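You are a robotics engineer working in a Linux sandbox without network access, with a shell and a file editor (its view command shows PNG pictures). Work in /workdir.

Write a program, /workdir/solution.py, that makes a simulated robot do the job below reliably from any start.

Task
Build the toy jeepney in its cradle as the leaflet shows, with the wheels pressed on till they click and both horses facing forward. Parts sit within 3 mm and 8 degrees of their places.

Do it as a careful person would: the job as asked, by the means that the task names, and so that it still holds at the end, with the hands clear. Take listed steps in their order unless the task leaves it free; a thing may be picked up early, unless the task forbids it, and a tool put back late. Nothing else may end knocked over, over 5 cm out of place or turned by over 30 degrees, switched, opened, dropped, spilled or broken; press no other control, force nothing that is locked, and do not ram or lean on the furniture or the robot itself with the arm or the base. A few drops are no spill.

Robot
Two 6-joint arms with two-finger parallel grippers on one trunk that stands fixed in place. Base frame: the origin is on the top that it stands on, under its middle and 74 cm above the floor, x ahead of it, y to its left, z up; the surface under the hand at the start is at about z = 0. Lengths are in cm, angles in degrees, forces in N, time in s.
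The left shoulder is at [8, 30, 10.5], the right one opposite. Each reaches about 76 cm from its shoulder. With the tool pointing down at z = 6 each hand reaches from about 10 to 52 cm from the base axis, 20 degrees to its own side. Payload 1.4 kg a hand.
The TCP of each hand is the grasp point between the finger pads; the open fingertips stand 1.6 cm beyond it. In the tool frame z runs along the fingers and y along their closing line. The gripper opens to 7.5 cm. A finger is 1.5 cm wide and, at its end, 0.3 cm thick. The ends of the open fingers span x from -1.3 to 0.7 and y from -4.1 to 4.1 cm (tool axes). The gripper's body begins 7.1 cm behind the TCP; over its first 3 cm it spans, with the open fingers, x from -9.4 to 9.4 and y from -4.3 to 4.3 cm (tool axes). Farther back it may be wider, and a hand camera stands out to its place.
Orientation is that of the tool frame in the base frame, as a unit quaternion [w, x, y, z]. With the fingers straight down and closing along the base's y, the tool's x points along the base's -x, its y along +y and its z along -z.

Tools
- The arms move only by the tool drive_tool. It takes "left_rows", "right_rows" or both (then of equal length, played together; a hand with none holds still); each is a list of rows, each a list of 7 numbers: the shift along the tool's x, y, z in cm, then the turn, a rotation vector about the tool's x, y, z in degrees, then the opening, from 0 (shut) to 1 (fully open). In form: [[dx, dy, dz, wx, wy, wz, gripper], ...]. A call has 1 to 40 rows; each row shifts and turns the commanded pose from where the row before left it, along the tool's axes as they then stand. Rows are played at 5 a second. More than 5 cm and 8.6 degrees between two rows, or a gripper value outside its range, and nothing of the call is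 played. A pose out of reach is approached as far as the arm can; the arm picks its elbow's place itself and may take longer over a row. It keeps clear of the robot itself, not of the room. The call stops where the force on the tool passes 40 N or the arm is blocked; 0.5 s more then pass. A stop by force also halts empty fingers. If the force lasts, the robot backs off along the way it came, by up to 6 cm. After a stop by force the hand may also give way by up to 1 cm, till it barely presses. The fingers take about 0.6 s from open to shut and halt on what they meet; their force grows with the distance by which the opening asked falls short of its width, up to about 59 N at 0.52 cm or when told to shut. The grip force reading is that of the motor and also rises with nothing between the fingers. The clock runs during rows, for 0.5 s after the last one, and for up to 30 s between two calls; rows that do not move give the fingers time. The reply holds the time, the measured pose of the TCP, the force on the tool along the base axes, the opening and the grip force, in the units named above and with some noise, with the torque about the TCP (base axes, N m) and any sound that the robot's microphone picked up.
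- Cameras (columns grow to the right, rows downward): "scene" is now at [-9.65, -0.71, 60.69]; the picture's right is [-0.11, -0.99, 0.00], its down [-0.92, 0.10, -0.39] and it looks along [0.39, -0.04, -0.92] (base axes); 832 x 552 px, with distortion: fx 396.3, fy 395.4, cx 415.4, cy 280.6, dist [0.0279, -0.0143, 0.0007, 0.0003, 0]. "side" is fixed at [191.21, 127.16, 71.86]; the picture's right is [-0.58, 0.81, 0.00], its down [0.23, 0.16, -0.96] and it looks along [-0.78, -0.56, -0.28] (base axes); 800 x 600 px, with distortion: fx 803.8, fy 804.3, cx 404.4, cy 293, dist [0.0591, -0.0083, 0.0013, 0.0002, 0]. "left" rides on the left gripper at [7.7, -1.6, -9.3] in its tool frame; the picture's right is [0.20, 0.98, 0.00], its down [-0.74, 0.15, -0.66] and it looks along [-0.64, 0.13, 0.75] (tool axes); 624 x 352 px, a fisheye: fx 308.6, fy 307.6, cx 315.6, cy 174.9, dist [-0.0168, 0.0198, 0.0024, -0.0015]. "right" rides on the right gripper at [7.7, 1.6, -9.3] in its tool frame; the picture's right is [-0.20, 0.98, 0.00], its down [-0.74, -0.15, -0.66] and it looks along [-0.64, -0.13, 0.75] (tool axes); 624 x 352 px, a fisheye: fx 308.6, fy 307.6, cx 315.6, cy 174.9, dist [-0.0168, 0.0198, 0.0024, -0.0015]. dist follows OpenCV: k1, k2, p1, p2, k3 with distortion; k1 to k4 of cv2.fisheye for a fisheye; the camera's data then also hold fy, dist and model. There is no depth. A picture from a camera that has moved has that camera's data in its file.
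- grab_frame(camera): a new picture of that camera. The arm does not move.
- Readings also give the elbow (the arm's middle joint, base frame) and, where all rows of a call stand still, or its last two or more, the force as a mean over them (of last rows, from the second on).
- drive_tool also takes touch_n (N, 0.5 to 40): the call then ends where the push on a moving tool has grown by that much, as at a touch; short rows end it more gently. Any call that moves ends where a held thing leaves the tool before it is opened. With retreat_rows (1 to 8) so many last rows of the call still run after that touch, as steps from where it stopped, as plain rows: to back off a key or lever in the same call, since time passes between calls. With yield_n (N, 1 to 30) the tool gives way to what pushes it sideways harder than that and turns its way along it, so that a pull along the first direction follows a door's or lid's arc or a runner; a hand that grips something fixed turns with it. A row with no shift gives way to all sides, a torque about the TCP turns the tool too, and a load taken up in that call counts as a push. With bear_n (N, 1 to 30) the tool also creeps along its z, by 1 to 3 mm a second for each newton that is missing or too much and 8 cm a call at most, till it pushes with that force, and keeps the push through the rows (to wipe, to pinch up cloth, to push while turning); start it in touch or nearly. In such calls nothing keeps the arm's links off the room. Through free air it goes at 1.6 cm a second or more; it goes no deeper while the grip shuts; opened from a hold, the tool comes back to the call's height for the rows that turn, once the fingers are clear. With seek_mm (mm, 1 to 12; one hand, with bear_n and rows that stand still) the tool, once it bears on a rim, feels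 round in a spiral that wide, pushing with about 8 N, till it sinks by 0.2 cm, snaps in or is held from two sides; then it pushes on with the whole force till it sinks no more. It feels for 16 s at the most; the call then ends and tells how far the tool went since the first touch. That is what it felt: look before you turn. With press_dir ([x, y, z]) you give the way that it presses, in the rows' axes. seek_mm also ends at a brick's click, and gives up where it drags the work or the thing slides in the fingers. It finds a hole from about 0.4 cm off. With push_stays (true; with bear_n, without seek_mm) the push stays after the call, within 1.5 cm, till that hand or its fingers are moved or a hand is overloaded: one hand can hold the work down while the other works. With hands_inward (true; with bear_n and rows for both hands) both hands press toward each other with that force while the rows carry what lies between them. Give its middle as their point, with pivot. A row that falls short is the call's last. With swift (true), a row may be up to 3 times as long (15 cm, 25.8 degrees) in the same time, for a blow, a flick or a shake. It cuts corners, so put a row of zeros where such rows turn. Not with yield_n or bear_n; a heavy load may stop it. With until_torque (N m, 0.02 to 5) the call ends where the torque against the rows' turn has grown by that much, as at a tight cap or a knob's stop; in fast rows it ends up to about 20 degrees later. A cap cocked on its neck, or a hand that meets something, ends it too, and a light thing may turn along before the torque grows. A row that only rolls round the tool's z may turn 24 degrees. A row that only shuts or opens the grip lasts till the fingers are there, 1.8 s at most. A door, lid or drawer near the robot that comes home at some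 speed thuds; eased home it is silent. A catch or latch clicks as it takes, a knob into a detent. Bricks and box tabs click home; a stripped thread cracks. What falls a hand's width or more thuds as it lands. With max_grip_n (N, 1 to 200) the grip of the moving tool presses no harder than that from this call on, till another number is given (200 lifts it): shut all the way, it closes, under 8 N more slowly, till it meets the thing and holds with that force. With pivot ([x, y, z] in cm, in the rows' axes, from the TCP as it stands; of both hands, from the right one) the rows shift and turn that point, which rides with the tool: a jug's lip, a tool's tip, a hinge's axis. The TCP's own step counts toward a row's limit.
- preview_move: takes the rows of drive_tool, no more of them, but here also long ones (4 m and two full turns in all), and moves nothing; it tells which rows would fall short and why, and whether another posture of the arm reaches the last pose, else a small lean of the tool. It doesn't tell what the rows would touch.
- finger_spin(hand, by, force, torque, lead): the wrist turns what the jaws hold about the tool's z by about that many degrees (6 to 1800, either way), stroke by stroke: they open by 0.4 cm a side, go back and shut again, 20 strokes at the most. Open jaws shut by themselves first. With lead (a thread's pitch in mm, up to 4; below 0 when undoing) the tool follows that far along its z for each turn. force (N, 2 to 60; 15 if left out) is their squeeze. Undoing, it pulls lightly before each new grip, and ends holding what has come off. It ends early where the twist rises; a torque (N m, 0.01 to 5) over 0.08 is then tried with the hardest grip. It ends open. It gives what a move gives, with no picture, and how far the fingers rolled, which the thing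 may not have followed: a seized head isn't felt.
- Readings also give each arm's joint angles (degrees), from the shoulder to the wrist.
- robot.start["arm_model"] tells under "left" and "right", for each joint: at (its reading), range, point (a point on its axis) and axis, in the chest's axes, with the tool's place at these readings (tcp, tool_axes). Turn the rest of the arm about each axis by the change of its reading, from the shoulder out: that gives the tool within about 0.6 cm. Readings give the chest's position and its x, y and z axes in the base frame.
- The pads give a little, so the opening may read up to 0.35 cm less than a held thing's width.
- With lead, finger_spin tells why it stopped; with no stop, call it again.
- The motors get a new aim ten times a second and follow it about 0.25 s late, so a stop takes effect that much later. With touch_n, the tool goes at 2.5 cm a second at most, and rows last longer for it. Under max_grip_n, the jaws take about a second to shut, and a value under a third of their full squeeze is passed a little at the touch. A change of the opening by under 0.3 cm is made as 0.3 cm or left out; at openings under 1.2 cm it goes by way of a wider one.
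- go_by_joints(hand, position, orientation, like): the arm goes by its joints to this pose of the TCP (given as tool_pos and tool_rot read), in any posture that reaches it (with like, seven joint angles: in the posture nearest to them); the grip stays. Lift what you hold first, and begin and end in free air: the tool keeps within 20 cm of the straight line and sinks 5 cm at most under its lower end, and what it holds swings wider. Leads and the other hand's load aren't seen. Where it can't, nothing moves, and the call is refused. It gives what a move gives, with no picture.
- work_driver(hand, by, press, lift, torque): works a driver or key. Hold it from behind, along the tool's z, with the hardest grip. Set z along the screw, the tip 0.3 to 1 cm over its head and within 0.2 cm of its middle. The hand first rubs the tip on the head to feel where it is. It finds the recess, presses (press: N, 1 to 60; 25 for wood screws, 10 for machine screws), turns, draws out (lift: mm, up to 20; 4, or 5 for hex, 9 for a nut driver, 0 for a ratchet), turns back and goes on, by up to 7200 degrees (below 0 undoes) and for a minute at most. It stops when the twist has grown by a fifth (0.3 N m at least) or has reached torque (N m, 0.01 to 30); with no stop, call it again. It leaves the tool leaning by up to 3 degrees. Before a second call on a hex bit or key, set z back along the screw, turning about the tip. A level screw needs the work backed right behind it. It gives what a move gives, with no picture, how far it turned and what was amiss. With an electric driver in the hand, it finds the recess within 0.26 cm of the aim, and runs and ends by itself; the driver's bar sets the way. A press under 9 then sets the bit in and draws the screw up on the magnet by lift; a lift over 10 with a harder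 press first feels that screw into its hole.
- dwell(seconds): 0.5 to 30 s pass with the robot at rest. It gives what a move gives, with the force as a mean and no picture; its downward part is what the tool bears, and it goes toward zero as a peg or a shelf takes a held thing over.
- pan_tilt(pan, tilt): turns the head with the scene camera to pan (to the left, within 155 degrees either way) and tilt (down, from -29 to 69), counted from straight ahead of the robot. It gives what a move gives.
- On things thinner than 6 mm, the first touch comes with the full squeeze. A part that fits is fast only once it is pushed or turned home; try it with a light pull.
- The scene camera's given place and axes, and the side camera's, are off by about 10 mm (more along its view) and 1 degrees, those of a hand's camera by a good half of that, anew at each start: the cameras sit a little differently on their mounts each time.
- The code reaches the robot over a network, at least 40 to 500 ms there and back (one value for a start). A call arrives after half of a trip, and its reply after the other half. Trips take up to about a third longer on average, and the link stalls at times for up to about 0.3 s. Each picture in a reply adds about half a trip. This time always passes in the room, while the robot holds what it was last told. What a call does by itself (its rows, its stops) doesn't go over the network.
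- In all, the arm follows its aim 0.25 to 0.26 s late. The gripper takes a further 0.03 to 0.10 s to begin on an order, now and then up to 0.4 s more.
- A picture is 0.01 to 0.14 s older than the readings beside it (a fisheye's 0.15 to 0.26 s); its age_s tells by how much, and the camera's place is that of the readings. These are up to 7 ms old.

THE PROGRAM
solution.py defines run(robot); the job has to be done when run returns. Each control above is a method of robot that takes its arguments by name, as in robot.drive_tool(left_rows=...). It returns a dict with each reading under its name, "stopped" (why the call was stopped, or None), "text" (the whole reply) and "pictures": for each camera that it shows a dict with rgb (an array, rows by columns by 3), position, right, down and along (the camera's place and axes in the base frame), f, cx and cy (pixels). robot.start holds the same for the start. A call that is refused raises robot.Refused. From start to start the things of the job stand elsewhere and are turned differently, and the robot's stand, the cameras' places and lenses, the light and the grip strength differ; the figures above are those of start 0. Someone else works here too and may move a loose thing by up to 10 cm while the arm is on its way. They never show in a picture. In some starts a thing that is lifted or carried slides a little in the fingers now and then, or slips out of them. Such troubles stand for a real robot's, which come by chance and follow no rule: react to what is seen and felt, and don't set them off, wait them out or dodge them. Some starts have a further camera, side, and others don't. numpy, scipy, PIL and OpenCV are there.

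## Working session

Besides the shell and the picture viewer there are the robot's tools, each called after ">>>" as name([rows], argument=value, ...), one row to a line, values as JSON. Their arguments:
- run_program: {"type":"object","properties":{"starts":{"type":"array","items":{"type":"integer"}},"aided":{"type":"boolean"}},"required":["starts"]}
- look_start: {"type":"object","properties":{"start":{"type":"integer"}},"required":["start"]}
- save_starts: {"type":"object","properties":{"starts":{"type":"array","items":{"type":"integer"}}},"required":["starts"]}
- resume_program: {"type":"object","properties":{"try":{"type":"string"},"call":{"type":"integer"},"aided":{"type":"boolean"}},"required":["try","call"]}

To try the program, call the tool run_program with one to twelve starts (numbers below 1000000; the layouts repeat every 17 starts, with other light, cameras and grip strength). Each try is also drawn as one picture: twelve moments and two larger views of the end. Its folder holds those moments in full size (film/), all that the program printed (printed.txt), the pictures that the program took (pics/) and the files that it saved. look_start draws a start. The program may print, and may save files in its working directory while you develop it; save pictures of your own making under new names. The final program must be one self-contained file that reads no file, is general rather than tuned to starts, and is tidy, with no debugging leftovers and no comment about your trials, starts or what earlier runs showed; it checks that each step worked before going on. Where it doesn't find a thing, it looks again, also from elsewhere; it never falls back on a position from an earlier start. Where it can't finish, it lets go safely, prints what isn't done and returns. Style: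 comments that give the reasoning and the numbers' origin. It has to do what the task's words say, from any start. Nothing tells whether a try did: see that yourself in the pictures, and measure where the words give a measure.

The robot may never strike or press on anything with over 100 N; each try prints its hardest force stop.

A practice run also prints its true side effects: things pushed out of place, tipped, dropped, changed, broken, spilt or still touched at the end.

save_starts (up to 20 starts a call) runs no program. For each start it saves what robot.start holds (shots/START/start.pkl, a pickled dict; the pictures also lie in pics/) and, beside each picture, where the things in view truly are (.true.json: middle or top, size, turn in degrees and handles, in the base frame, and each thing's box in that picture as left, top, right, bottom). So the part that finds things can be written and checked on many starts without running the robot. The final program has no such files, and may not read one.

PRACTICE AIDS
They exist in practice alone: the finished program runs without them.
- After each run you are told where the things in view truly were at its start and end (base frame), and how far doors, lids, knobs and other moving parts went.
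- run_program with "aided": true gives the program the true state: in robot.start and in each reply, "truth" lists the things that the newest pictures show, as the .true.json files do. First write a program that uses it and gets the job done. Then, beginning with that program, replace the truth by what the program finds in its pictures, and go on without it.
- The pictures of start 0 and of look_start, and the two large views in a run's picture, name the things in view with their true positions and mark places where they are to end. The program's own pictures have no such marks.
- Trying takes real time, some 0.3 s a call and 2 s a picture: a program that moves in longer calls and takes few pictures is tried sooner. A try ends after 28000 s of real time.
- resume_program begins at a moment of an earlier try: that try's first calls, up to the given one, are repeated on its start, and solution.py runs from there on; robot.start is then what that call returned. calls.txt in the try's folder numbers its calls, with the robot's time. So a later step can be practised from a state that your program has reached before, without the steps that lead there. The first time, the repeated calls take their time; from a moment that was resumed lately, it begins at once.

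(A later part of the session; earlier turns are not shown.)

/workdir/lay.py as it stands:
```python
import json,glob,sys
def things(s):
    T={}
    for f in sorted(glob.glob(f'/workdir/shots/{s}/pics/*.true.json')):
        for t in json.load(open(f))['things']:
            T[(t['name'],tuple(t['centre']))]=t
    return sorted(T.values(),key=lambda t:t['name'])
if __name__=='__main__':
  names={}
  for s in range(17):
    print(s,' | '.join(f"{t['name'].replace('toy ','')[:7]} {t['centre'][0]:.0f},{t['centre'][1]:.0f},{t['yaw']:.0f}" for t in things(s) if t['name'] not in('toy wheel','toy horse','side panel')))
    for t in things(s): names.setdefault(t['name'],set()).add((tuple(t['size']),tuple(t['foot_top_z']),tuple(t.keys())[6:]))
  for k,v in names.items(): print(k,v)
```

```bash
cd /workdir && cat src/f_world.py src/h_arm.py
```

```text
# ----------------------------------------------------------------------------------------------
# The world: which things there are, finding them in pictures, and following them.
# ----------------------------------------------------------------------------------------------
Shot = collections.namedtuple("Shot", "hand q width view")

KEY_COLOUR = {"leaflet": PAPER, "chassis": BLACK, "left board": WOOD, "right board": WOOD, "roof": BLUE,
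              "bonnet": RED, "bench": GREEN, "sign": CREAM, "wheel": BLACK, "panel": YELLOW, "windscreen": RED,
              "horse": CHROME}
LOOK_ALIKE_TURNED = ("bench", "sign", "panel", "windscreen")     # by half a turn about z
STAY_LEVEL = ("chassis", "left board", "right board")
ON_TABLE = spread((2, 2, 0.03), (0.2, 0.2, 12))
MODEL_ERROR = np.diag(spread(0.015, 0.1) ** 2)      # what no number of pictures averages out
SIZE_ERROR = 0.04       # cm; blur swells or shrinks an outline, which passes for a change of distance
NUDGED = [spread((0.25, 0.25, 0.1), (1, 1, 2)), spread((1, 1, 0.3), (3, 3, 10))]
SLID = [spread((0.3, 0.02, 0.3), (0.5, 6, 0.5)), spread((0.8, 0.05, 0.8), (2, 20, 2))]
GOOD_SCORE = 0.35
# Small plain boxes fit on scraps of other things, so they have to fit better to count as found.
SCORE_TO_FIND = collections.defaultdict(lambda: 0.42, sign=0.62, bench=0.5)


def quaternion_pose(reading, name):
    return pose(Rotation.from_quat(np.roll(reading[name + "_tool_rot"], -1)).as_matrix(), reading[name + "_tool_pos"])


class World:
    def __init__(self, start):
        self.belief, self.things, self.hands, self.fenced_off = Belief(), [], {}, []
        for name in ("left", "right"):
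            hand = self.hands[name] = Hand(self.belief, start["arm_model"][name])
            picture = start["pictures"][name]
            axes = Rotation.from_matrix(np.c_[picture["right"], picture["down"], picture["along"]]).as_matrix()
            hand.name, hand.lens = name, Lens(picture)
            hand.camera = Thing(self.belief, "camera")
            hand.camera.put(hand, inv(quaternion_pose(start, name)) @ pose(axes, picture["position"]), spread(0.5, 0.6))
        self.fixtures = [(POLE, np.eye(4))] + [(FOOT, shift(hand.links.foot)) for hand in self.hands.values()]

    def add(self, kind):
        self.things.append(Thing(self.belief, kind))
        return self.things[-1]

    def bodies(self, without=()):
        return self.fixtures + [(t.shape, t.pose) for t in self.things if t.known and t not in without]

    def obstacles(self, without=()):
        """A thing that is lost may well be about where it was, so that place is shunned too."""
        return self.fixtures + self.fenced_off + [(t.shape, t.pose) for t in self.things if t.placed and t not in without]

    def on_table(self, places, margin):
        """The table surely spans the outline round all that stands on it."""
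        corners = np.vstack([apply(T, shape.skin) for shape, T in self.bodies()])
        outline = cv2.convexHull(corners[corners[:, 2] < 1.5, :2].astype(np.float32))
        return np.array([cv2.pointPolygonTest(outline, (float(x), float(y)), True) > margin for x, y, _ in places])

    def scene(self, hand, without=()):
        """All that the hand's camera may see, in its frame."""
        to_camera, mount = inv(hand.camera.pose), inv(hand.camera.local)
        own = [(SLIDES, mount)] + [(hand.shape, mount)] * (hand not in without)
        return own + [(shape, to_camera @ T) for shape, T in self.bodies(without)]

    def match(self, shot, thing, more_doubt=0):
        shot.hand.stand_at(shot.q, shot.width)
        T, rows = self.belief.between(shot.hand.camera, thing)
        cov = self.belief.doubt(rows) + MODEL_ERROR + more_doubt
        sight = (thing.shape.centre - inv(T)[:3, 3]) * SIZE_ERROR / thing.shape.radius
        cov[:3, :3] += np.outer(sight, sight)
        scene = [(thing.shape, T)] + self.scene(shot.hand, [thing])
        match = Match(shot.view, scene, cov)
        match.rows, match.cov, match.scene = rows, cov, scene
        return match

    def track(self, shot, thing, match=None):
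        """Corrects the belief by this picture. True if the thing is where it should be, False if
        it is not, None if the picture can't tell."""
        match = match or self.match(shot, thing)
        found = bool(match.score > GOOD_SCORE and match.surprise < 6)
        trace("track", self, shot, thing, match, found)
        if found:
            self.belief.learn(match.rows, match.cov, match.step, match.info)
            return True
        # A board that has been moved still covers most of its old place; its long edges decide.
        if thing in self.hands.values() or not match.length:
            return None
        gone = match.length > 250 if thing.kind.endswith("board") else presence(shot.view, match.scene) < 0.5
        return False if gone else None

    def follow(self, shot, thing):
        """Tracks a thing that may have been nudged, or may have slid in the fingers."""
        match = self.match(shot, thing)
        if match.length and (match.score < 0.55 or match.surprise > 4):
            sigmas = SLID if isinstance(thing.holder, Hand) else NUDGED
            if thing.kind in STAY_LEVEL:
                sigmas = [sigma * (1, 1, 0, 0, 0, 1) for sigma in sigmas]
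            score, k = max((self.match(shot, thing, thing.noise(sigma)).score, k) for k, sigma in enumerate(sigmas))
            if score > max(0.45, match.score + (0.12 if match.surprise < 4 else -0.02)):
                thing.loosen(sigmas[k])
                match = None
        return self.track(shot, thing, match)

    def track_in(self, shots, thing):
        """Tracks a thing through several pictures, the clearest first; counts those that show it."""
        def clearness(shot):
            shot.hand.stand_at(shot.q, shot.width)
            scene = [(thing.shape, inv(shot.hand.camera.pose) @ thing.pose)] + self.scene(shot.hand, [thing])
            return Edges(shot.view, scene, 3, most=60).length
        return sum(bool(self.track(shot, thing)) for shot in sorted(shots, key=clearness, reverse=True)[:4])

    def read_sign(self, shot, sign):
        """Whether the sign's word can be read; if it stands on its head, the belief is set right."""
        shot.hand.stand_at(shot.q, shot.width)
        upright, inverted = lettering(shot.view, inv(shot.hand.camera.pose) @ sign.pose)
        legible = max(upright, inverted) > 0.62 and abs(upright - inverted) > 0.1
        trace("read", upright, inverted)
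        if legible and inverted > upright:
            sign.turn(pose(rot([np.pi, 0, 0]), 2 * sign.shape.centre))
        return legible

    def blobs(self, shot, thing):
        """Patches of the thing's colour that nothing known accounts for: (merit, place on the table)."""
        hand, view, stride = shot.hand, shot.view, 2
        hand.stand_at(shot.q, shot.width)
        camera, classes = hand.camera.pose, view.classes[0][::stride, ::stride]
        colour = KEY_COLOUR[thing.kind]
        mask = classes[..., TABLE] < 100 if colour == CHROME else classes[..., colour] > 150
        if colour in (YELLOW, CREAM):
            mask &= classes[..., colour] > classes[..., WOOD]
        pixels = np.c_[columns, rows] * stride
        rays = view.rays(pixels)
        down = -(rays @ camera[2, :3])
        distance = (camera[2, 3] - thing.shape.centre[2]) / np.maximum(down, 1e-3)
        places = apply(camera, rays * distance[:, None])
        keep = np.flatnonzero(view.shows(pixels) & (np.linalg.norm(places[:, :2] - (25, 20), axis=1) < 85))
        expected = cast(self.scene(hand, [thing]), rays[keep])[2]
        taken = keep[(expected != TABLE) & ((expected != WOOD) | (colour in (WOOD, CHROME)))]
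        known = np.zeros(mask.shape, np.uint8)      # with a rim, since known things are a little off
        known[rows[taken], columns[taken]] = 1
        keep = keep[cv2.dilate(known, np.ones((3, 3)))[rows[keep], columns[keep]] == 0]
        mask = np.zeros(mask.shape, np.uint8)
        mask[rows[keep], columns[keep]] = 1
        labels = cv2.connectedComponents(cv2.dilate(mask, np.ones((3, 3))))[1][rows[keep], columns[keep]]
        sides = np.sort(thing.shape.hi.max(0) - thing.shape.lo.min(0))
        for label in np.flatnonzero(np.bincount(labels) > 5):
            i = keep[labels == label]
            share = (distance[i] ** 2).sum() * (stride / view.focal[0]) ** 2 / (sides[1] * sides[2])
            if 0.08 < share < 2.5:
                yield np.sqrt(len(i)) * min(share, 0.8, 0.8 / share), np.median(places[i, :2], axis=0)

    def fit_at(self, shot, thing, shape, place, rests):
        """The best match for a thing that lies near `place` in one of these ways, turned anyhow."""
        shot.hand.stand_at(shot.q, shot.width)
        others, rng, tries = self.scene(shot.hand, [thing]), np.random.default_rng(0), []
        (camera, by_camera), loose = shot.hand.camera.locate(), max(0.8, shape.radius / 5)
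        for rest in rests:
            half_turn = thing.kind in LOOK_ALIKE_TURNED and rest[2, 2] > 0.9
            for yaw in np.arange(0, 180 if half_turn else 360, 30) * DEG:
                T = flat(*place, yaw) @ rest
                own = adjoint(pose(T[:3, :3].T))
                cov = own @ np.diag(spread((loose, loose, 0.1), (1, 1, 12)) ** 2) @ own.T
                cov += self.belief.doubt(adjoint(inv(T) @ camera) @ by_camera)
                step, merit, _ = rough_step(shot.view, [(shape, inv(camera) @ T)] + others, cov, rng)
                tries.append((merit, inv(camera) @ T @ twist(step), cov, rest))
        matches = []
        for _, T, cov, rest in sorted(tries, key=lambda t: -t[0])[:4]:
            match = Match(shot.view, [(shape, T)] + others, cov / 3)
            T = camera @ match.pose @ inv(rest)
            eye, middle = camera[:3, 3], camera[:3] @ match.pose @ [*shape.centre, 1]
            middle = eye + (middle - eye) * (eye[2] - apply(rest, shape.centre)[2]) / (eye[2] - middle[2])
            match.shot, match.lying = shot, flat(*middle[:2], yaw_of(T)) @ rest
            matches.append(match)
        return max(matches, key=lambda match: match.evidence)

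    def find(self, thing, shots, rests, shape=None, where=None):
        """Searches the pictures for a thing that lies on the table, at places that `where` allows.
        Gives the score of the find, or 0."""
        thing.lost = True
        blobs = [(merit, k, place) for k, shot in enumerate(shots) for merit, place in self.blobs(shot, thing)
                 if where is None or where(place)]
        matches = []
        for _, k, place in sorted(blobs, key=lambda blob: -blob[0])[:8]:
            matches.append(self.fit_at(shots[k], thing, shape or thing.shape, place, rests))
            trace("fit", self, shots[k], thing, matches[-1], place)
            if sum(match.score > 0.5 for match in matches) > 1:
                break
        matches = [match for match in matches if match.score > SCORE_TO_FIND[thing.kind] and match.evidence > 1]
        best = max(matches, key=lambda match: match.evidence, default=None)
        if best is None:
            return 0
        thing.put(None, best.lying, ON_TABLE)
        best.shot.hand.stand_at(best.shot.q, best.shot.width)
        T, rows = self.belief.between(best.shot.hand.camera, thing)
        cov, info = self.belief.doubt(rows) + MODEL_ERROR, best.info / 4
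        step = np.linalg.solve(np.linalg.inv(cov) + info, info @ untwist(inv(T) @ best.pose))
        self.belief.learn(rows, cov, step, info)
        return best.score


# ----------------------------------------------------------------------------------------------
# Driving an arm.
# ----------------------------------------------------------------------------------------------
STAND_OFF = 4.5     # cm along the fingers from which a grip is begun, and to which the hand leaves


class Setback(Exception):
    """A step did not work out; the caller looks again and makes a new plan."""


def between_poses(A, B, cm, degrees):
    """Poses from A (left out) to B in a straight line, in steps no greater than these."""
    step = untwist(inv(A) @ B)
    count = int(max(np.linalg.norm(step[:3]) / cm, np.linalg.norm(step[3:]) / (degrees * DEG))) + 1
    return [A @ twist(step * (k + 1) / count) for k in range(count)]


class Arm:
    """Rows move the commanded pose, which is not read back: it is reckoned here."""
    GIVE = np.array([0.2, 0.2, 0.2, 3.0, 3.0, 3.0]) * DEG / 100     # how the joints yield, per N cm

    def __init__(self, robot, world, hand):
        self.robot, self.world, self.hand, self.name = robot, world, hand, hand.name
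        self.clicks = 0
        self.read(robot.start)
        self.command, self.opening, self.held_width = self.reading, OPEN, 0

    def read(self, reply):
        self.reply, self.reading = reply, quaternion_pose(reply, self.name)
        self.q, self.width = self.hand.links.inverse(self.reading)[0][0], reply[self.name + "_width"]
        self.clicks += "heard: snap" in reply["text"]
        self.to_present()

    def to_present(self):
        self.hand.stand_at(self.q, self.width)

    @property
    def load(self):
        return next((thing for thing in self.world.things if thing.known and thing.holder is self.hand), None)

    def play(self, poses, **options):
        """One row for each pose (of the readings), and a row at rest. Tells why it stopped, if so."""
        path = [self.command]
        for T in [*poses, None]:
            path += between_poses(path[-1], path[-1] if T is None else T, 4.95, 8.5)
        steps = [untwist(inv(A) @ B) for A, B in zip(path, path[1:])]
        rows = [[*map(float, np.r_[step[:3], step[3:] / DEG]), float(self.opening / OPEN)] for step in steps]
        for k in range(0, len(rows), 40):
            self.read(self.robot.drive_tool(**{self.name + "_rows": rows[k:k + 40]}, **options))
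            stopped = self.reply["stopped"]
            self.command = self.reading if stopped else path[min(k + 40, len(rows))]
            trace("play", self, rows[k:k + 40], options)
            if self.load and self.width < self.held_width / 2:
                self.load.fall()
                raise Setback("a part slipped out of the fingers")
            if stopped:
                return stopped
        return None

    def open_to(self, width):
        self.opening = min(width, OPEN)
        self.play([self.command])

    def line_to(self, T, pace, start=None):
        """Commands that lead straight to a true pose at `pace` cm a row. They keep the present
        lead over the reading, which makes up for the joints' sag."""
        q, room = self.hand.posture(T)
        if room < -2 * DEG:
            raise Setback("out of reach")
        goal = self.hand.links.forward(q)[0][0] @ inv(self.reading) @ self.command
        return between_poses(self.command if start is None else start, goal, pace, 4 * pace)

    def glide(self, T, pace=1.0):
        return self.play(self.line_to(T, pace))

    def stood_off(self, T):
        """The pose drawn back along the fingers, as far as the joints allow."""
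        poses = [T @ shift(0, 0, -share * STAND_OFF) for share in (1, 0.75, 0.5)]
        return next((X for X in poses if self.hand.posture(X)[1] > 0.5 * DEG), poses[-1])

    def let_go(self, width):
        """Opens and draws back. A row that only opens lasts till the fingers are open."""
        self.opening = min(width, OPEN)
        self.play([self.command, *self.line_to(self.stood_off(self.hand.pose), 0.8)])

    def miss(self, T):
        """How far (cm) the fingers are from a true pose; a turn counts at 5 cm of lever."""
        step = untwist(inv(self.hand.pose) @ T)
        return np.linalg.norm(step[:3]) + 5 * np.linalg.norm(step[3:])

    def settle(self, T, within=0.08):
        """Friction leaves the arm up to 2 mm short; a second or third go makes that up."""
        for _ in range(3):
            if self.miss(T) > within and self.glide(T):
                raise Setback("the arm was stopped")

    def leading(self, command, force, step=np.zeros(6)):
        """The command, changed so that the pads push harder by `force` (N, base axes) and the tool
        makes a small `step`. The wrist yields by some 10 degrees under 25 N: it has to lead by that."""
        links, force = self.hand.links, self.reading[:3, :3].T @ force
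        by_joint = links.jacobian(self.q)
        lead = np.linalg.solve(by_joint, step) + self.GIVE * (by_joint.T @ np.r_[force, np.cross(PAD, force)])
        return links.forward(links.inverse(command)[0][0] + lead)[0][0]

    def lean(self, newtons, way, unloaded):
        """Pushes with this force along `way`, and brings the tool back to the line and the attitude
        of the reading `unloaded`. One call gets most of the way there."""
        gone = (apply(self.reading, PAD) - apply(unloaded, PAD)) @ way
        more = (newtons + way @ self.reply[self.name + "_ft_force"]) * way
        goal = self.leading(self.command, more, untwist(inv(self.reading) @ shift(gone * way) @ unloaded))
        return self.play(between_poses(self.command, goal, 0.7, 2.5))

    def relax(self):
        """Takes the command's lead back, so that the tool no longer pushes."""
        self.play(between_poses(self.command, self.reading, 1.6, 5))

    def travel(self, goal, opening=None):
        """Goes to a posture by a free way, the slower the nearer it passes things."""
        widest = max(self.width, opening or 0)
        space = Space(self.world, self.hand, widest)
        found = space.route(self.q, goal, 1.2) or space.route(self.q, goal, 0.4)
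        if found is None:
            raise Setback("no free way")
        q, clear = found
        T = self.hand.links.forward(q)[0]
        lengths = np.linalg.norm(np.diff(T[:, :3, 3], axis=0), axis=1)
        angles = Rotation.from_matrix(T[:-1, :3, :3].transpose(0, 2, 1) @ T[1:, :3, :3]).magnitude()
        pace = np.clip(0.3 + 0.2 * np.minimum(clear[:-1], clear[1:]), 0.3, 1)
        rows = np.r_[0, np.cumsum(np.maximum(lengths / 4.6, angles / (7.8 * DEG)) / pace + 1e-6)]
        marks = np.linspace(0, rows[-1], int(rows[-1]) + 2)[1:]
        self.opening = self.opening if opening is None else min(opening, OPEN)
        if self.play(self.hand.links.forward(np.stack([np.interp(marks, rows, joint) for joint in q.T], 1))[0]):
            raise Setback("the arm was stopped")
        if np.linalg.norm(untwist(inv(self.reading) @ self.command) / spread(1.5, 3)) > 1:
            self.command = self.reading     # in free air the lead is small; so the reckoning was off

    def shoot(self):
        reply = self.robot.grab_frame(camera=self.name)
        self.clicks += "heard: snap" in reply["text"]
        return Shot(self.hand, self.q, self.width, View(reply["pictures"][self.name]))
```

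```bash
cd /workdir && cat src/g_plan.py src/i_grips.py; cat devrun.py; cut -c1-200 /tmp/fk/5/log.txt | tail -30
```

```text
# ----------------------------------------------------------------------------------------------
# Room to move. The arm is a set of balls, and paths are sought among postures that keep clear.
# ----------------------------------------------------------------------------------------------
FAR = 4.0                           # clearances beyond this are of no interest
FOLDS = np.array([(0, 85, 78), (-20, 90, 80), (-37, 104, 82)]) * DEG     # shoulder, elbow, pitch; the hand is high
RANDOM = np.random.default_rng(0)
# The leaflet stands at the table's back edge; the wall rises there.
WALL_BEHIND = Shape([box(11, 60, -150, 150, 0, 100, ANY)])


def finger_section(z):
    """The back edge (x) and the inner and outer faces (y) of the hull round a finger."""
    return [np.interp(-z, (-1.6, 6.0), ends) for ends in ((-0.8, -9.8), (0, 0.2), (0.29, 2.4))]


@functools.lru_cache(maxsize=64)
def hand_balls(width, camera_side):
    """Rows of (x, y, z, radius) in the tool frame. The farther from the tips, the more to spare."""
    balls = []
    for z in (1.45, 1.05, 0.6, 0.1, -0.5, -1.2, -2.0, -3.0, -4.1, -5.4):
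        back, inner, outer = finger_section(z)
        r = (outer - inner) / 2
        balls += [(x, s * (width / 2 + inner + r), z, r + 0.04 * (1.45 - z)) for s in SIDES
                  for x in np.linspace(back + 1.8 * r, 0.54 - r, 3 if z > -2.5 else 4)]
    slides = max(4.3, width / 2 + 2.6) - 1.2
    balls += [(x, y, -7.2, 1.7) for x in (-8.6, -5.9, -3.2, -0.5) for y in np.linspace(-slides, slides, 4)]
    balls += [(x, y, -8.6, 1.8) for x in (-8.1, -0.5) for y in (-3.1, 0, 3.1)]
    balls += [(-4.4, 0, z, 3.6) for z in (-11, -14, -17, -20)]
    balls += [(x, camera_side * (x + 1.5) / 5.8, -12.1 + 0.23 * x, 1.0) for x in (0.5, 2.3, 4.1, 5.9)]
    return np.array(balls + [(8.4, camera_side * 1.7, -10.2, 1.7)])


def arm_balls(hand, q, width, load=None):
    """Centres (postures x balls x 3) and radii of the whole arm; `load` is points in the tool frame."""
    T, joints, swing_axis = hand.links.forward(q + hand.bias(hand.q))
    balls = hand_balls(round(width, 1), np.sign(hand.camera.local[1, 3]))
    if load is not None:
        balls = np.vstack([balls, np.c_[load, np.zeros(len(load))]])
    centres = [balls[:, :3] @ T[:, :3, :3].transpose(0, 2, 1) + T[:, None, :3, 3],
               joints[:, 3:] + np.array([4, 7.5])[:, None] * swing_axis[:, None]]
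    for link, shares in enumerate([(0.6, 0.8, 1), (0.2, 0.4, 0.6, 0.8, 1)]):
        centres.append(joints[:, link, None] + np.array(shares)[:, None] * np.diff(joints, axis=1)[:, link, None])
    return apply(twist(hand.errors[12:18]), np.concatenate(centres, 1)), np.r_[balls[:, 3], 3.8, 3.8, [5.0] * 8]


def gaps(P, radii, bodies):
    """How far balls stay from the bodies."""
    gap = np.full(len(P), FAR)
    lo, hi = P.min(0) - FAR - radii.max(), P.max(0) + FAR + radii.max()
    for shape, T in bodies:
        centre = apply(T, shape.centre)
        if (centre + shape.radius < lo).any() or (centre - shape.radius > hi).any():
            continue
        local = apply(inv(T), P)
        outside = np.abs(local - shape.centre) - (shape.hi.max(0) - shape.centre)
        near = np.flatnonzero(np.maximum(np.maximum(outside[:, 0], outside[:, 1]), outside[:, 2]) - radii < gap)
        for part in np.array_split(near, len(near) // 4000 + 1):
            gap[part] = np.minimum(gap[part], shape.distance(local[part]) - radii[part])
    return gap


class Space:
    """Where one arm may go at this opening, with the thing that it holds, among the other things."""

    def __init__(self, world, hand, width, without=(), other_parked=False):
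        held = [thing for thing in world.things if thing.known and thing.holder is hand and thing not in without]
        self.hand, self.width = hand, width
        self.load = apply(held[0].local, held[0].shape.skin) if held else None
        self.bodies = world.obstacles([*without, *held])
        self.bodies += [(WALL_BEHIND, t.pose) for t in world.things if t.known and t.kind == "leaflet"]
        other = next(h for h in world.hands.values() if h is not hand)
        centres, radii = arm_balls(other, (other.parking if other_parked else other.q)[None], OPEN)
        self.other = cKDTree(centres[0, radii > 0.9])

    def clearance(self, q):
        centres, radii = arm_balls(self.hand, np.atleast_2d(q), self.width, self.load)
        gap = gaps(centres.reshape(-1, 3), np.tile(radii, len(centres)), self.bodies).reshape(len(centres), -1)
        big = radii > 0.9
        to_other = self.other.query(centres[:, big], distance_upper_bound=15)[0] - radii[big] - 5
        return np.c_[gap, to_other, centres[..., 2] - radii].min(1)

    def postures_near(self, poses):
        """Postures for the poses; a joint that would pass its limit stays short of it."""
        links = self.hand.links
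        return np.clip(self.hand.postures(np.array(poses))[0], links.low + 0.04, links.high - 0.04)

    def exits(self, q):
        """Postures through which to leave q: raised, drawn back along the fingers, or folded up."""
        T = self.hand.pose_at(q)
        inward = unit((self.hand.links.foot - T[:3, 3]) * (1, 1, 0))
        poses = [shift(up * UP + back * inward) @ T for up in (2.5, 6, 11) for back in (0, up / 2)]
        poses += [T @ shift(0, 0, -back) for back in (4, 9)]
        return [*self.postures_near(poses), *(np.r_[q[0], fold, 0, q[5]] for fold in FOLDS)]

    def side_exits(self, q):
        """More of them: raised to any side, or folded up with the hand rolled."""
        sides = [(np.cos(a), np.sin(a), 2) for a in np.arange(0, 360, 60) * DEG]
        poses = [shift(np.multiply(side, far)) @ self.hand.pose_at(q) for side in sides for far in (1.2, 3.5)]
        return [*self.postures_near(poses), *(np.r_[q[0], fold, 0, roll * DEG] for fold in FOLDS for roll in (-90, 0, 90))]

    def route(self, start, goal, margin):
        """Postures close together from start to goal, and their clearances; None if there is no way.
        Near either end, the margin shrinks to what that end has."""
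        ends = np.array([start, goal])
        at_ends, places = self.clearance(ends), self.hand.links.forward(ends)[0][:, :3, 3]

        @functools.lru_cache(maxsize=None)
        def leg(i, j):
            q = np.linspace(nodes[i], nodes[j], int(cost[i, j] / 1.5) + 2)
            away = np.linalg.norm(self.hand.links.forward(q)[0][:, None, :3, 3] - places, axis=2)
            need = np.minimum(margin, (at_ends - 0.1 + 0.2 * away).min(1))
            if self.hand.links.room(q).min() < min(0, self.hand.links.room(ends).min()) - 0.01:
                return None
            if (self.clearance(q[::4]) < need[::4]).any():
                return None
            clear = self.clearance(q)
            return (q, clear) if (clear >= need).all() else None

        nodes = ends
        for exits in (self.exits, self.side_exits, lambda q: np.repeat(self.exits(q), 3, 0) + RANDOM.normal(0, 0.3, (33, 6))):
            more = np.vstack([exits(q) for q in ends])
            more = more[(self.hand.links.room(more) > 0.02) & (self.clearance(more) > min(margin, at_ends.min() - 0.1))]
            nodes = np.vstack([nodes, more])
            leg.cache_clear()
            cost = np.linalg.norm((nodes[:, None] - nodes) * (45, 45, 35, 25, 20, 15), axis=2) + 2
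            while True:
                total, before = dijkstra(cost, indices=1, return_predecessors=True)
                if np.isinf(total[0]):
                    break
                i, legs = 0, []
                while i != 1 and leg(i, before[i]):
                    legs.append(leg(i, before[i]))
                    i = before[i]
                if i == 1:
                    return [np.concatenate(part) for part in zip(*legs)]
                cost[i, before[i]] = cost[before[i], i] = np.inf
        return None


# ----------------------------------------------------------------------------------------------
# Grips. A grip is the tool's pose in a part's frame. Grips that differ only by a turn under
# which the part looks the same form a family: any member may take it and any other set it down.
# ----------------------------------------------------------------------------------------------
def off_centre(spot, axis, by, cost):
    """Spots to either side, for a part that lies flat: the tips then stay above the table."""
    return [(np.add(spot, side * by * np.eye(3)[axis]), cost) for side in SIDES]


# Per kind: closing axis, width there, and pairs of (where the pads go, extra cost).
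FACES = {
    "wheel": [(0, 4.36, [((0, 0.15, 0), 0), *off_centre((0, 0, 0), 1, 0.5, 1.0)])],
    "bench": [(1, 1.5, [((0, 0, 1.65), 0), ((-2.2, 0, 1.65), 0.5), ((-4.2, 0, 1.65), 1.5), ((-3.5, 0, 0.9), 2)]),
              (2, 2.12, off_centre((-3.5, 0, 1.06), 1, 0.3, 2))],
    "bonnet": [(1, 5.46, [((0, 0, 2.2), 0), ((-2, 0, 2.3), 0.7), ((2, 0, 2.3), 0.7)])],
    "roof": [(1, 3.86, [((1.3, 0, 2.15), 0), ((-1.2, 0, 2.15), 0.3)])],
    "panel": [(1, 0.66, [((x, 0, 5.0), (x / 5) ** 2) for x in (0, -3.6, 3.6, -6.6, 6.6)]),
              (2, 6.17, off_centre((-4.5, 0, 3.08), 1, 0.55, 3) + off_centre((4.5, 0, 3.08), 1, 0.55, 3))],
    "windscreen": [(0, 0.66, [((0, y, 5.0), abs(y) / 4) for y in (0, -2.3, 2.3)]),
                   (1, 6.06, [((0, 0, 4.6), 0.8), *off_centre((0, 0, 3.2), 0, 0.55, 3)])],
    "sign": [(0, 0.66, [((0, 0, 1.7), 0)]), (1, 5.12, [((0, 0, 1.7), 0.8), *off_centre((0, 0, 1.6), 0, 0.55, 3)])],
    "horse": [(1, 0.58, [((-0.05, 0, 1.95), 0), ((-0.9, 0, 2.6), 1.0)]),
              (0, 3.05, [((-0.14, 0, 1.9), 4)]), (0, 2.47, off_centre((0.18, 0, 1.8), 1, 0.5, 4))],
}
SPARE_TO_TAKE, SPARE_TO_LEAVE = 1.2, 0.7    # cm that the fingers open beyond the part's width
LIFT = 1.5 * UP     # frees a part from any slot or peg, with 0.7 cm to spare

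# A place for a part: its pose in a holder's frame (None: the table), and the shift that frees it.
Seat = collections.namedtuple("Seat", "holder local way_out")


def seat_pose(seat):
    return seat.local if seat.holder is None else seat.holder.pose @ seat.local


def way_out_of(seat):
    return seat.way_out if seat.holder is None else seat.holder.pose[:3, :3] @ seat.way_out


def same_looking_turns(kind):
    if kind == "wheel":
        return np.array([pose(rot([0, a, 0])) for a in np.arange(0, 360, 15) * DEG])
    return np.array([np.eye(4)] + [flat(0, 0, np.pi)] * (kind in ("bench", "sign")))


@functools.lru_cache(maxsize=None)
def grips_on(kind):
    """Rows of (pose, width, extra cost), for every tilt at which the hand keeps clear of the part."""
    rows = []
    for (axis, width, spots), sign in itertools.product(FACES[kind], SIDES):
        closing, fingers = sign * np.eye(3)[axis], np.eye(3)[axis - 1]
        balls = hand_balls(round(min(width + 0.6, OPEN), 1), 0)
        for (spot, cost), tilt in itertools.product(spots, np.arange(0, 360, 10) * DEG):
            T = pose(np.c_[np.cross(closing, fingers), closing, fingers] @ rot([0, tilt, 0]), spot) @ shift(-PAD)
            if (SHAPES[kind].distance(apply(T, balls[:, :3])) > balls[:, 3] - 0.05).all():
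                rows.append((T, width, cost))
    return rows


class Grips:
    """All grips on a part, family after family; if it is in a hand, that grip comes first."""

    def __init__(self, part):
        rows = [(inv(part.local), part.holder.width, 0)] if isinstance(part.holder, Hand) else []
        poses, widths, costs = map(np.array, zip(*rows, *grips_on(part.kind)))
        turns = same_looking_turns(part.kind)
        self.size, self.pose = len(turns), (turns @ poses[:, None]).reshape(-1, 4, 4)
        self.width, self.cost = np.repeat(widths, self.size), np.repeat(costs, self.size)

    def best_in_family(self, costs):
        """For each grip (last axis), the least cost among the members of its family."""
        return np.repeat(costs.reshape(*costs.shape[:-1], -1, self.size).min(-1), self.size, axis=-1)


def about_pad(degrees):
    return shift(PAD) @ pose(rot(np.array(degrees) * DEG)) @ shift(-PAD)


def pose_costs(space, X, openings, way_out):
    """The cost (inf: impossible) of working at tool poses X: the hand has to come and go along its
    fingers at that opening, and to make the shift `way_out`. Upright and roomy is cheap."""
    cost, openings = np.full(len(X), np.inf), np.minimum(np.broadcast_to(openings, len(X)), OPEN)
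    hand, possible = space.hand, X[:, 2, 2] < -0.3
    for space.width in np.unique(openings[possible]):
        i = np.flatnonzero(possible & (openings == space.width))
        clear, room = np.full(len(X), FAR), np.full(len(X), np.inf)
        for back, out in ((0, 0), (STAND_OFF / 2, 0), (0, 1), (STAND_OFF, 0)):
            q, to_limits = hand.postures(shift(out * way_out) @ X[i] @ shift(0, 0, -back))
            room[i] = np.minimum(room[i], to_limits)
            if back < STAND_OFF:        # at a pinch, half the stand-off will do
                i, q = i[to_limits > 1 * DEG], q[to_limits > 1 * DEG]
            if len(i):
                clear[i] = np.minimum(clear[i], space.clearance(q))
            i = i[clear[i] > 0]
        cost[i] = 2 * (np.arccos(np.clip(-X[i, 2, 2], -1, 1)) ** 2 + ramp(room[i], 12 * DEG, 0) ** 2 +
                       ramp(clear[i], 0.6, 0) ** 2)
    return cost
"""Development harness: logging, overlays, checkpoints."""
import load,pickle,time,os,traceback
from load import *
class Rec:
    def __init__(s,robot): s.r=robot; s.start=robot.start; s.Refused=robot.Refused; s.n=0; s.t0=time.time(); s.limit=1e18; s.truth={}; s.clock=0; s.f=open('rec.pkl','wb'); s.note(robot.start); pickle.dump(('start',None,robot.start),s.f)
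    def note(s,r):
        s.clock=r.get('clock',s.clock)
        if 'truth' in r: s.truth=r['truth']
    def __getattr__(s,k):
        if k.startswith('__'): raise AttributeError(k)
        def call(**a):
            if time.time()>s.limit or os.path.exists('/workdir/STOP'): raise TimeUp
            r=getattr(s.r,k)(**a); s.n+=1; s.note(r); pickle.dump((k,a,r),s.f); s.f.flush(); return r
        return call
LOG=None; R=None
def log(*a): print(*a,file=LOG,flush=True)
def f(v,n=2): return ' '.join(f'{x:.{n}f}' for x in np.ravel(v))
def fT(T): d=untwist(T); return f(d[:3])+' | '+f(d[3:]/DEG,1)
TRK=[]
def vs_truth(B,things):
    """believed minus true middle, in the chassis frame"""
    ch=[t for t in R.truth if 'chassis' in t['name']]
    if ch: R.ch=ch[0]
    if not things or 'ch' not in R.__dict__: return ''
    C=flat(*R.ch['centre'][:2],R.ch['yaw']*DEG); th=things[0]; c=[t for t in R.truth if NAMES.get(t['name'])==th.kind]
    if not c or not th.known: return ''
    p=apply(inv(B.chassis.pose)@th.pose,th.shape.centre)-(B.chassis.shape.centre[0],0,0); t=min(c,key=lambda t:np.linalg.norm(apply(inv(C),t['centre'])-p))
    return '|| true '+f(apply(inv(C),t['centre']),1)+f" yaw {t['yaw']-R.ch['yaw']:.0f} err "+f(p-apply(inv(C),t['centre']))+('' if R.ch['centre'][2]==3.8 else f" CHASSIS z {R.ch['centre'][2]}")
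def hook(what,*a):
    t=f'{R.n:4d} {R.clock:6.1f} {(time.time()-R.t0)/60:5.1f}m'
    if what=='play':
        arm,rows,o=a; r=arm.reply; n=arm.name; extra=[l for l in r['text'].split('\n') if not l.startswith(('left','right','clock','chest','head','truth'))]
        log(t,n[0],f'rows {len(rows)}',{k:v for k,v in o.items() if k!='press_dir'} or '','lag',fT(inv(arm.reading)@arm.command),'F',f(r[n+'_ft_force'],0),'w',arm.width,r['stopped'] or '',' '.join(extra)[:300])
    elif what=='track':
        W,shot,th,m,found=a
        if m.length: TRK.append(f"{getattr(th,'kind','hand')}{'' if found else '!'} {m.score:.2f}/{m.surprise:.1f}/{m.length:.0f}")
    elif what=='look':
        B,shot,things,found=a; log(t,'  look',', '.join(TRK),vs_truth(B,things)); TRK.clear()
        pickle.dump((shot.view.image.clip(0,255).astype(np.uint8),shot.hand.lens,[(sh.solids,T) for sh,T in B.world.scene(shot.hand)]),open(f'o{R.n:04d}.pkl','wb'))
    elif what=='fit':
        W,shot,th,m,place=a; log(t,'  fit',th.kind,f(m.lying[:2,3],0),f'{yaw_of(m.lying)/DEG:.0f} {m.score:.2f}/{m.evidence:.1f}')
    elif what=='move':
        B,m=a; TRK.clear(); log(t,'MOVE',m.part.kind,m.hand.name,f'cost {m.cost:.1f}','grip',fT(m.grip),'skew',f(rotvec(m.skew[:3,:3])/DEG,0),'to',getattr(m.seat and m.seat.holder,'kind','table'))
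    elif what=='gripped':
        B,arm,m=a; log(t,'  gripped',arm.width,'of',m.width,'off',fT(inv(m.part.pose@m.grip@m.skew)@arm.hand.pose))
    elif what in('seated','hover'):
        B,arm,seat=a; log(t,'  '+what,fT(inv(seat_pose(seat))@arm.load.pose),'in hand',fT(arm.load.local))
    elif what=='left':
        B,part,seat=a; log(t,'  LEFT',part.kind,fT(inv(seat_pose(seat))@part.pose))
    else: log(t,'  ',what,*[x if isinstance(x,(str,int)) else f(x) for x in a if isinstance(x,(str,int,float,np.ndarray))])
def begin(robot):
    global LOG,R
    LOG=open('log.txt','w'); R=Rec(robot); TR['hook']=hook; return R
def save(B,name):
    for a in B.arms.values(): a.robot=None; a.reply={k:v for k,v in a.reply.items() if k not in('pictures','truth')}
    pickle.dump((B,R.n),open(f'ck_{name}.pkl','wb')); log('CHECKPOINT',name,'call',R.n)
    for a in B.arms.values(): a.robot=R
def restore(path):
    B,R.n=pickle.load(open(path,'rb'))
    for a in B.arms.values(): a.robot=R
    return B
class TimeUp(BaseException): pass
def main(robot,order=None,minutes=1e9):
    R=begin(robot); R.limit=time.time()+60*minutes
    try:
        B=Builder(R); B.survey(); steps=B.steps()
        for k in order or range(len(steps)):
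            part,seat=steps[k]; save(B,k)
            try: B.mount(part,seat)
            except Exception as e:
                log(traceback.format_exc()); print(k,part.kind,repr(e))
                if not isinstance(e,Setback) or any(a.load for a in B.arms.values()): break
    except TimeUp: print('time up')
    log('END real',time.time()-R.t0,'cpu',time.process_time())
_route=Space.route
def _dbg(S,a,b,*x):
    r=_route(S,a,b,*x)
    if r is None:
        log('NOWAY',S.hand.name,a/DEG,b/DEG,'clear',S.clearance(np.array([a,b])),'room',S.hand.links.room(np.array([a,b]))/DEG,'\n exits',S.clearance(np.array(S.exits(a))),S.clearance(np.array(S.exits(b))),S.hand.pose_at(a)[:3,3],S.hand.pose_at(b)[:3,3])
        c,rad=arm_balls(S.hand,np.array([a,b]),S.width,S.load)
        for sh,T in S.bodies:
            g=[gaps(x,rad,[(sh,T)]) for x in c]
            if min(map(min,g))<1: log('   near',[k for k,v in SHAPES.items() if v is sh],[f'{x.min():.2f} ball {x.argmin()}/{len(x)}' for x in g])
    return r
Space.route=_dbg
  47   99.1   0.6m r rows 20  lag 0.02 -0.04 -0.02 | 0.1 -0.1 0.0 F 0 0 0 w 7.5  
  48  103.0   0.6m l rows 16  lag 0.04 0.02 -0.01 | 0.1 -0.0 -0.1 F 0 0 0 w 7.5  
  49  103.0   0.6m   look hand 0.96/0.1/825, chassis 0.90/0.4/1306, right board 0.90/0.2/295 
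  49  103.0   0.6m   fit sign 20 9 30 0.93/5.6
  50  107.4   0.6m l rows 16  lag -0.00 -0.01 0.01 | -0.1 0.0 -0.1 F 0 0 0 w 7.5  
  51  110.3   0.7m r rows 11  lag -0.01 0.04 0.02 | 0.1 -0.1 -0.1 F 0 0 0 w 7.5  
  52  110.3   0.7m   look sign 0.95/1.7/145, hand 1.00/0.2/818, chassis 0.83/0.3/630, right board 0.94/0.5/837, roof 0.99/0.3/133 
  52  110.3   0.7m   fit sign 22 11 45 0.00/-0.0
  53  114.1   0.7m r rows 13  lag 0.03 -0.06 0.03 | -0.0 0.2 0.0 F 0 0 0 w 7.5  
  54  114.1   0.7m   look hand 0.88/0.1/603, roof 0.71/1.9/298 
  55  117.7   0.7m r rows 12  lag -0.04 -0.02 -0.02 | -0.2 -0.2 0.1 F 0 0 0 w 7.5  
  56  124.2   0.7m l rows 29  lag 0.02 -0.01 0.05 | 0.2 0.0 -0.1 F 0 0 0 w 7.5  
  57  124.2   0.7m   look hand 0.78/0.1/802, chassis 0.75/0.3/933, left board 0.92/0.3/503 
  58  131.2   0.7m l rows 29  lag -0.02 0.04 0.04 | 0.1 0.1 -0.1 F 0 0 0 w 7.5  
  59  134.1   0.7m r rows 11  lag 0.03 -0.01 0.02 | -0.0 0.1 0.0 F 0 0 0 w 7.5  
  60  134.1   0.8m   look hand 1.01/0.1/825, chassis 0.79/0.8/544, right board 0.91/0.5/586, roof 1.02/0.4/111 
  61  139.1   0.8m r rows 19  lag 0.00 0.03 -0.04 | 0.3 0.1 0.1 F 0 0 0 w 7.5  
  62  139.1   0.8m   look hand 0.99/0.1/714, right board 0.85/0.3/403 
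  62  139.1   0.8m   fit sign 21 10 33 0.86/7.9
  63  144.5   0.8m r rows 21  lag -0.03 -0.00 0.00 | 0.0 -0.0 0.0 F 0 0 0 w 7.5  
  64  144.5   0.8m   look sign 0.93/1.9/184, hand 1.00/0.1/824, chassis 0.83/0.2/626, right board 0.92/0.1/888, roof 1.07/0.2/102 
  64  144.5   0.8m   fit sign 22 11 50 0.00/-0.0
  65  147.9   0.8m r rows 11  lag -0.01 -0.02 -0.04 | 0.1 -0.0 -0.1 F 0 0 0 w 7.5  
  66  154.4   0.8m l rows 29  lag -0.03 0.00 0.04 | 0.1 0.0 -0.1 F 0 0 0 w 7.5  
  67  154.4   0.8m   look hand 0.88/0.1/783, chassis 0.89/0.4/1423, left board 0.96/0.2/309 
  67  154.4   0.8m   fit sign 19 11 133 0.39/0.9
  68  160.4   0.8m l rows 24  lag 0.00 0.02 -0.03 | 0.0 -0.0 0.1 F 0 0 0 w 7.5  
  69  160.4   0.9m   look hand 1.03/0.1/867, chassis 0.81/0.3/119, right board 0.92/0.3/414 
  70  167.0   0.9m l rows 27  lag -0.01 0.06 -0.01 | 0.0 0.1 -0.0 F 0 0 0 w 7.5  
  71  167.0   0.9m   look hand 1.02/0.0/854, chassis 0.82/0.4/387, right board 0.84/0.2/212 
```

```bash
cd /workdir && cut -c1-200 /tmp/fk/5/log.txt | sed -n 1,60p | grep -v ' rows '; python -c "
from lay import things
for s in (4,5,13):
    for t in things(s):
        if 'sign' in t['name'] or 'board' in t['name']: print(s,t['name'],t['centre'],t.get('size'),t.get('yaw'))
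"; cut -c1-220 /tmp/fk/2/log.txt | sed -n 40,62p
```

```text
  18   19.5   0.1m   fit chassis 42 19 -49 0.73/12.5
  18   19.5   0.1m   fit chassis 41 19 -49 0.82/14.1
  18   19.5   0.1m   fit left board 52 31 -51 0.60/9.1
  18   19.5   0.1m   fit left board 52 31 -50 0.68/11.9
  18   19.5   0.2m   fit right board 22 8 -49 0.71/15.6
  18   19.5   0.2m   fit right board 22 8 -49 0.80/17.1
  18   19.5   0.2m   fit leaflet 60 -1 -46 0.76/13.4
  18   19.5   0.2m   fit leaflet 60 -1 -47 0.76/10.9
  18   19.5   0.2m   fit roof 10 -12 19 0.66/10.1
  18   19.5   0.2m   fit roof 10 -12 19 0.59/7.7
  18   19.5   0.2m   fit bonnet 78 53 141 0.85/8.8
  18   19.5   0.2m   fit bonnet 78 53 140 0.86/8.5
  18   19.5   0.2m   fit bench 38 59 14 1.03/10.2
  18   19.5   0.3m   fit bench 69 41 88 1.04/12.0
  18   19.5   0.3m   fit bench 38 59 14 1.01/9.8
  18   19.5   0.3m   fit bench 38 59 -166 1.03/9.1
  18   19.5   0.3m   fit sign 20 9 31 0.94/5.3
  18   19.5   0.3m   fit sign 20 9 32 0.95/5.2
  18   19.5   0.3m    read
  18   19.5   0.3m    read
  18   19.5   0.3m    read
  18   19.5   0.3m    read
  18   19.5   0.3m    read
  18   19.5   0.3m    read
  18   19.5   0.3m    read
  18   19.5   0.3m    read
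  21   23.4   0.3m   look hand 1.01/1.5/873, hand 1.01/0.2/762, hand 0.99/0.2/874, hand 1.00/0.1/774, chassis 0.73/1.0/651, chassis 0.82/0.5/599, chassis 0.79/0.6/437, chassis 0.86/0.7/178, left board
  21   23.4   0.3m   fit sign 20 9 31 0.82/6.0
  24   34.5   0.3m   look sign 0.94/1.6/182, hand 0.85/1.8/846, chassis 0.76/1.8/527, right board 0.91/0.8/775, roof 0.89/0.4/245 
  24   34.5   0.3m   fit sign 23 9 53 0.00/-0.0
  27   43.2   0.4m   look hand 1.00/0.1/840, chassis 0.85/1.2/888, right board 0.86/0.5/681 
  27   43.2   0.4m   fit sign 21 9 32 0.92/6.3
  30   51.7   0.4m   look sign 0.94/1.5/102, hand 0.99/0.3/819, chassis 0.84/0.3/659, right board 0.94/1.0/859, roof 1.01/0.2/121 
  30   51.7   0.4m   fit sign 22 11 46 0.00/-0.0
  33   60.2   0.4m   look hand 1.00/0.1/834, chassis 0.86/0.5/336, right board 0.95/0.5/724, roof 0.88/0.5/1135 
  33   60.2   0.4m   fit sign 22 11 31 0.00/-0.0
  35   63.0   0.5m   look hand 0.90/0.1/789, chassis 0.80/0.4/1341, right board 0.94/0.2/414 
  37   66.0   0.5m   look hand 0.99/0.1/848, chassis 0.92/0.4/74, right board 0.90/0.4/445 
4 parts board [31.3, 5.8, 0.8] [13.0, 25.0, 1.5] -117.0
4 route sign [41.9, 9.8, 1.8] [0.7, 5.2, 2.6] -58.0
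5 parts board [22.9, 9.3, 0.8] [13.0, 25.0, 1.5] -136.0
5 route sign [20.8, 10.0, 2.1] [0.7, 5.2, 2.6] -146.0
13 parts board [50.3, 43.8, 0.8] [13.0, 25.0, 1.5] -140.0
13 route sign [25.7, 24.4, 0.4] [0.7, 5.2, 2.6] 152.0
  21   26.8   0.4m   fit sign 45 25 66 1.05/11.8
  21   26.8   0.4m    read
  22   32.6   0.4m l rows 23  lag -0.01 0.03 0.05 | -0.1 0.0 -0.1 F 0 0 0 w 7.5  
  23   32.6   0.4m   look sign 1.05/0.1/218, hand 1.02/0.1/901, chassis 0.89/1.3/685, left board 0.91/0.5/530, bench 0.93/0.4/56, sign 0.99/0.2/136 
  23   32.6   0.4m   fit sign 45 25 66 1.00/8.8
  23   32.6   0.4m    read
  23   32.6   0.4m    read
CHECKPOINT 4 call 23
  23   32.6   0.6m    drag 77.52 21.54 2.97 -5.80 -3.93 0.00 5.00 1.65 2.97 0.06 2.37 -1.20
   SIM moved roof
  24   35.8   0.6m l rows 10  lag -0.01 0.01 -0.01 | -0.1 0.2 -0.1 F 0 0 0 w 4.0  
  25   35.8   0.6m   look sign 1.00/0.2/136, sign 1.05/0.2/218, hand 1.00/0.1/626, bench 1.01/0.5/247, left board 1.01/0.4/137, bonnet 0.93/0.5/383 || true 20.2 26.2 1.1 yaw -82 err -0.02 -0.00 0.01
  25   35.8   0.6m    SETBACK out of reach
  25   35.8   0.7m    drag 77.50 21.53 2.97 -5.80 -3.93 0.00 5.00 1.65 2.97 0.06 2.37 -1.20
  26   37.4   0.7m l rows 2  lag 0.02 0.01 0.01 | 0.0 0.1 0.0 F 0 0 0 w 4.0  
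  27   37.4   0.7m   look hand 0.99/0.1/635, bench 1.01/0.4/249, left board 1.01/0.1/138, bonnet 0.92/0.2/390 || true 20.2 26.2 1.1 yaw -82 err -0.02 0.00 0.01
  27   37.4   0.7m    SETBACK out of reach
  27   37.4   0.8m    drag 77.51 21.53 2.97 -5.80 -3.93 0.00 5.00 1.65 2.97 0.06 2.37 -1.21
  28   39.0   0.8m l rows 2  lag -0.00 -0.02 -0.01 | -0.1 0.2 -0.1 F 0 0 0 w 4.0  
  29   39.0   0.8m   look hand 1.00/0.1/630, bench 1.02/0.3/243, left board 1.01/0.1/136, bonnet 0.93/0.3/397 || true 20.2 26.2 1.1 yaw -82 err -0.01 0.01 0.00
  29   39.0   0.8m    SETBACK out of reach
  29   39.0   0.9m    drag 77.52 21.54 2.96 -5.80 -3.93 0.00 5.00 1.65 2.96 0.06 2.37 -1.21
  30   40.6   0.9m l rows 2  lag 0.01 0.00 -0.02 | -0.1 -0.1 0.1 F 0 0 0 w 4.0  
```

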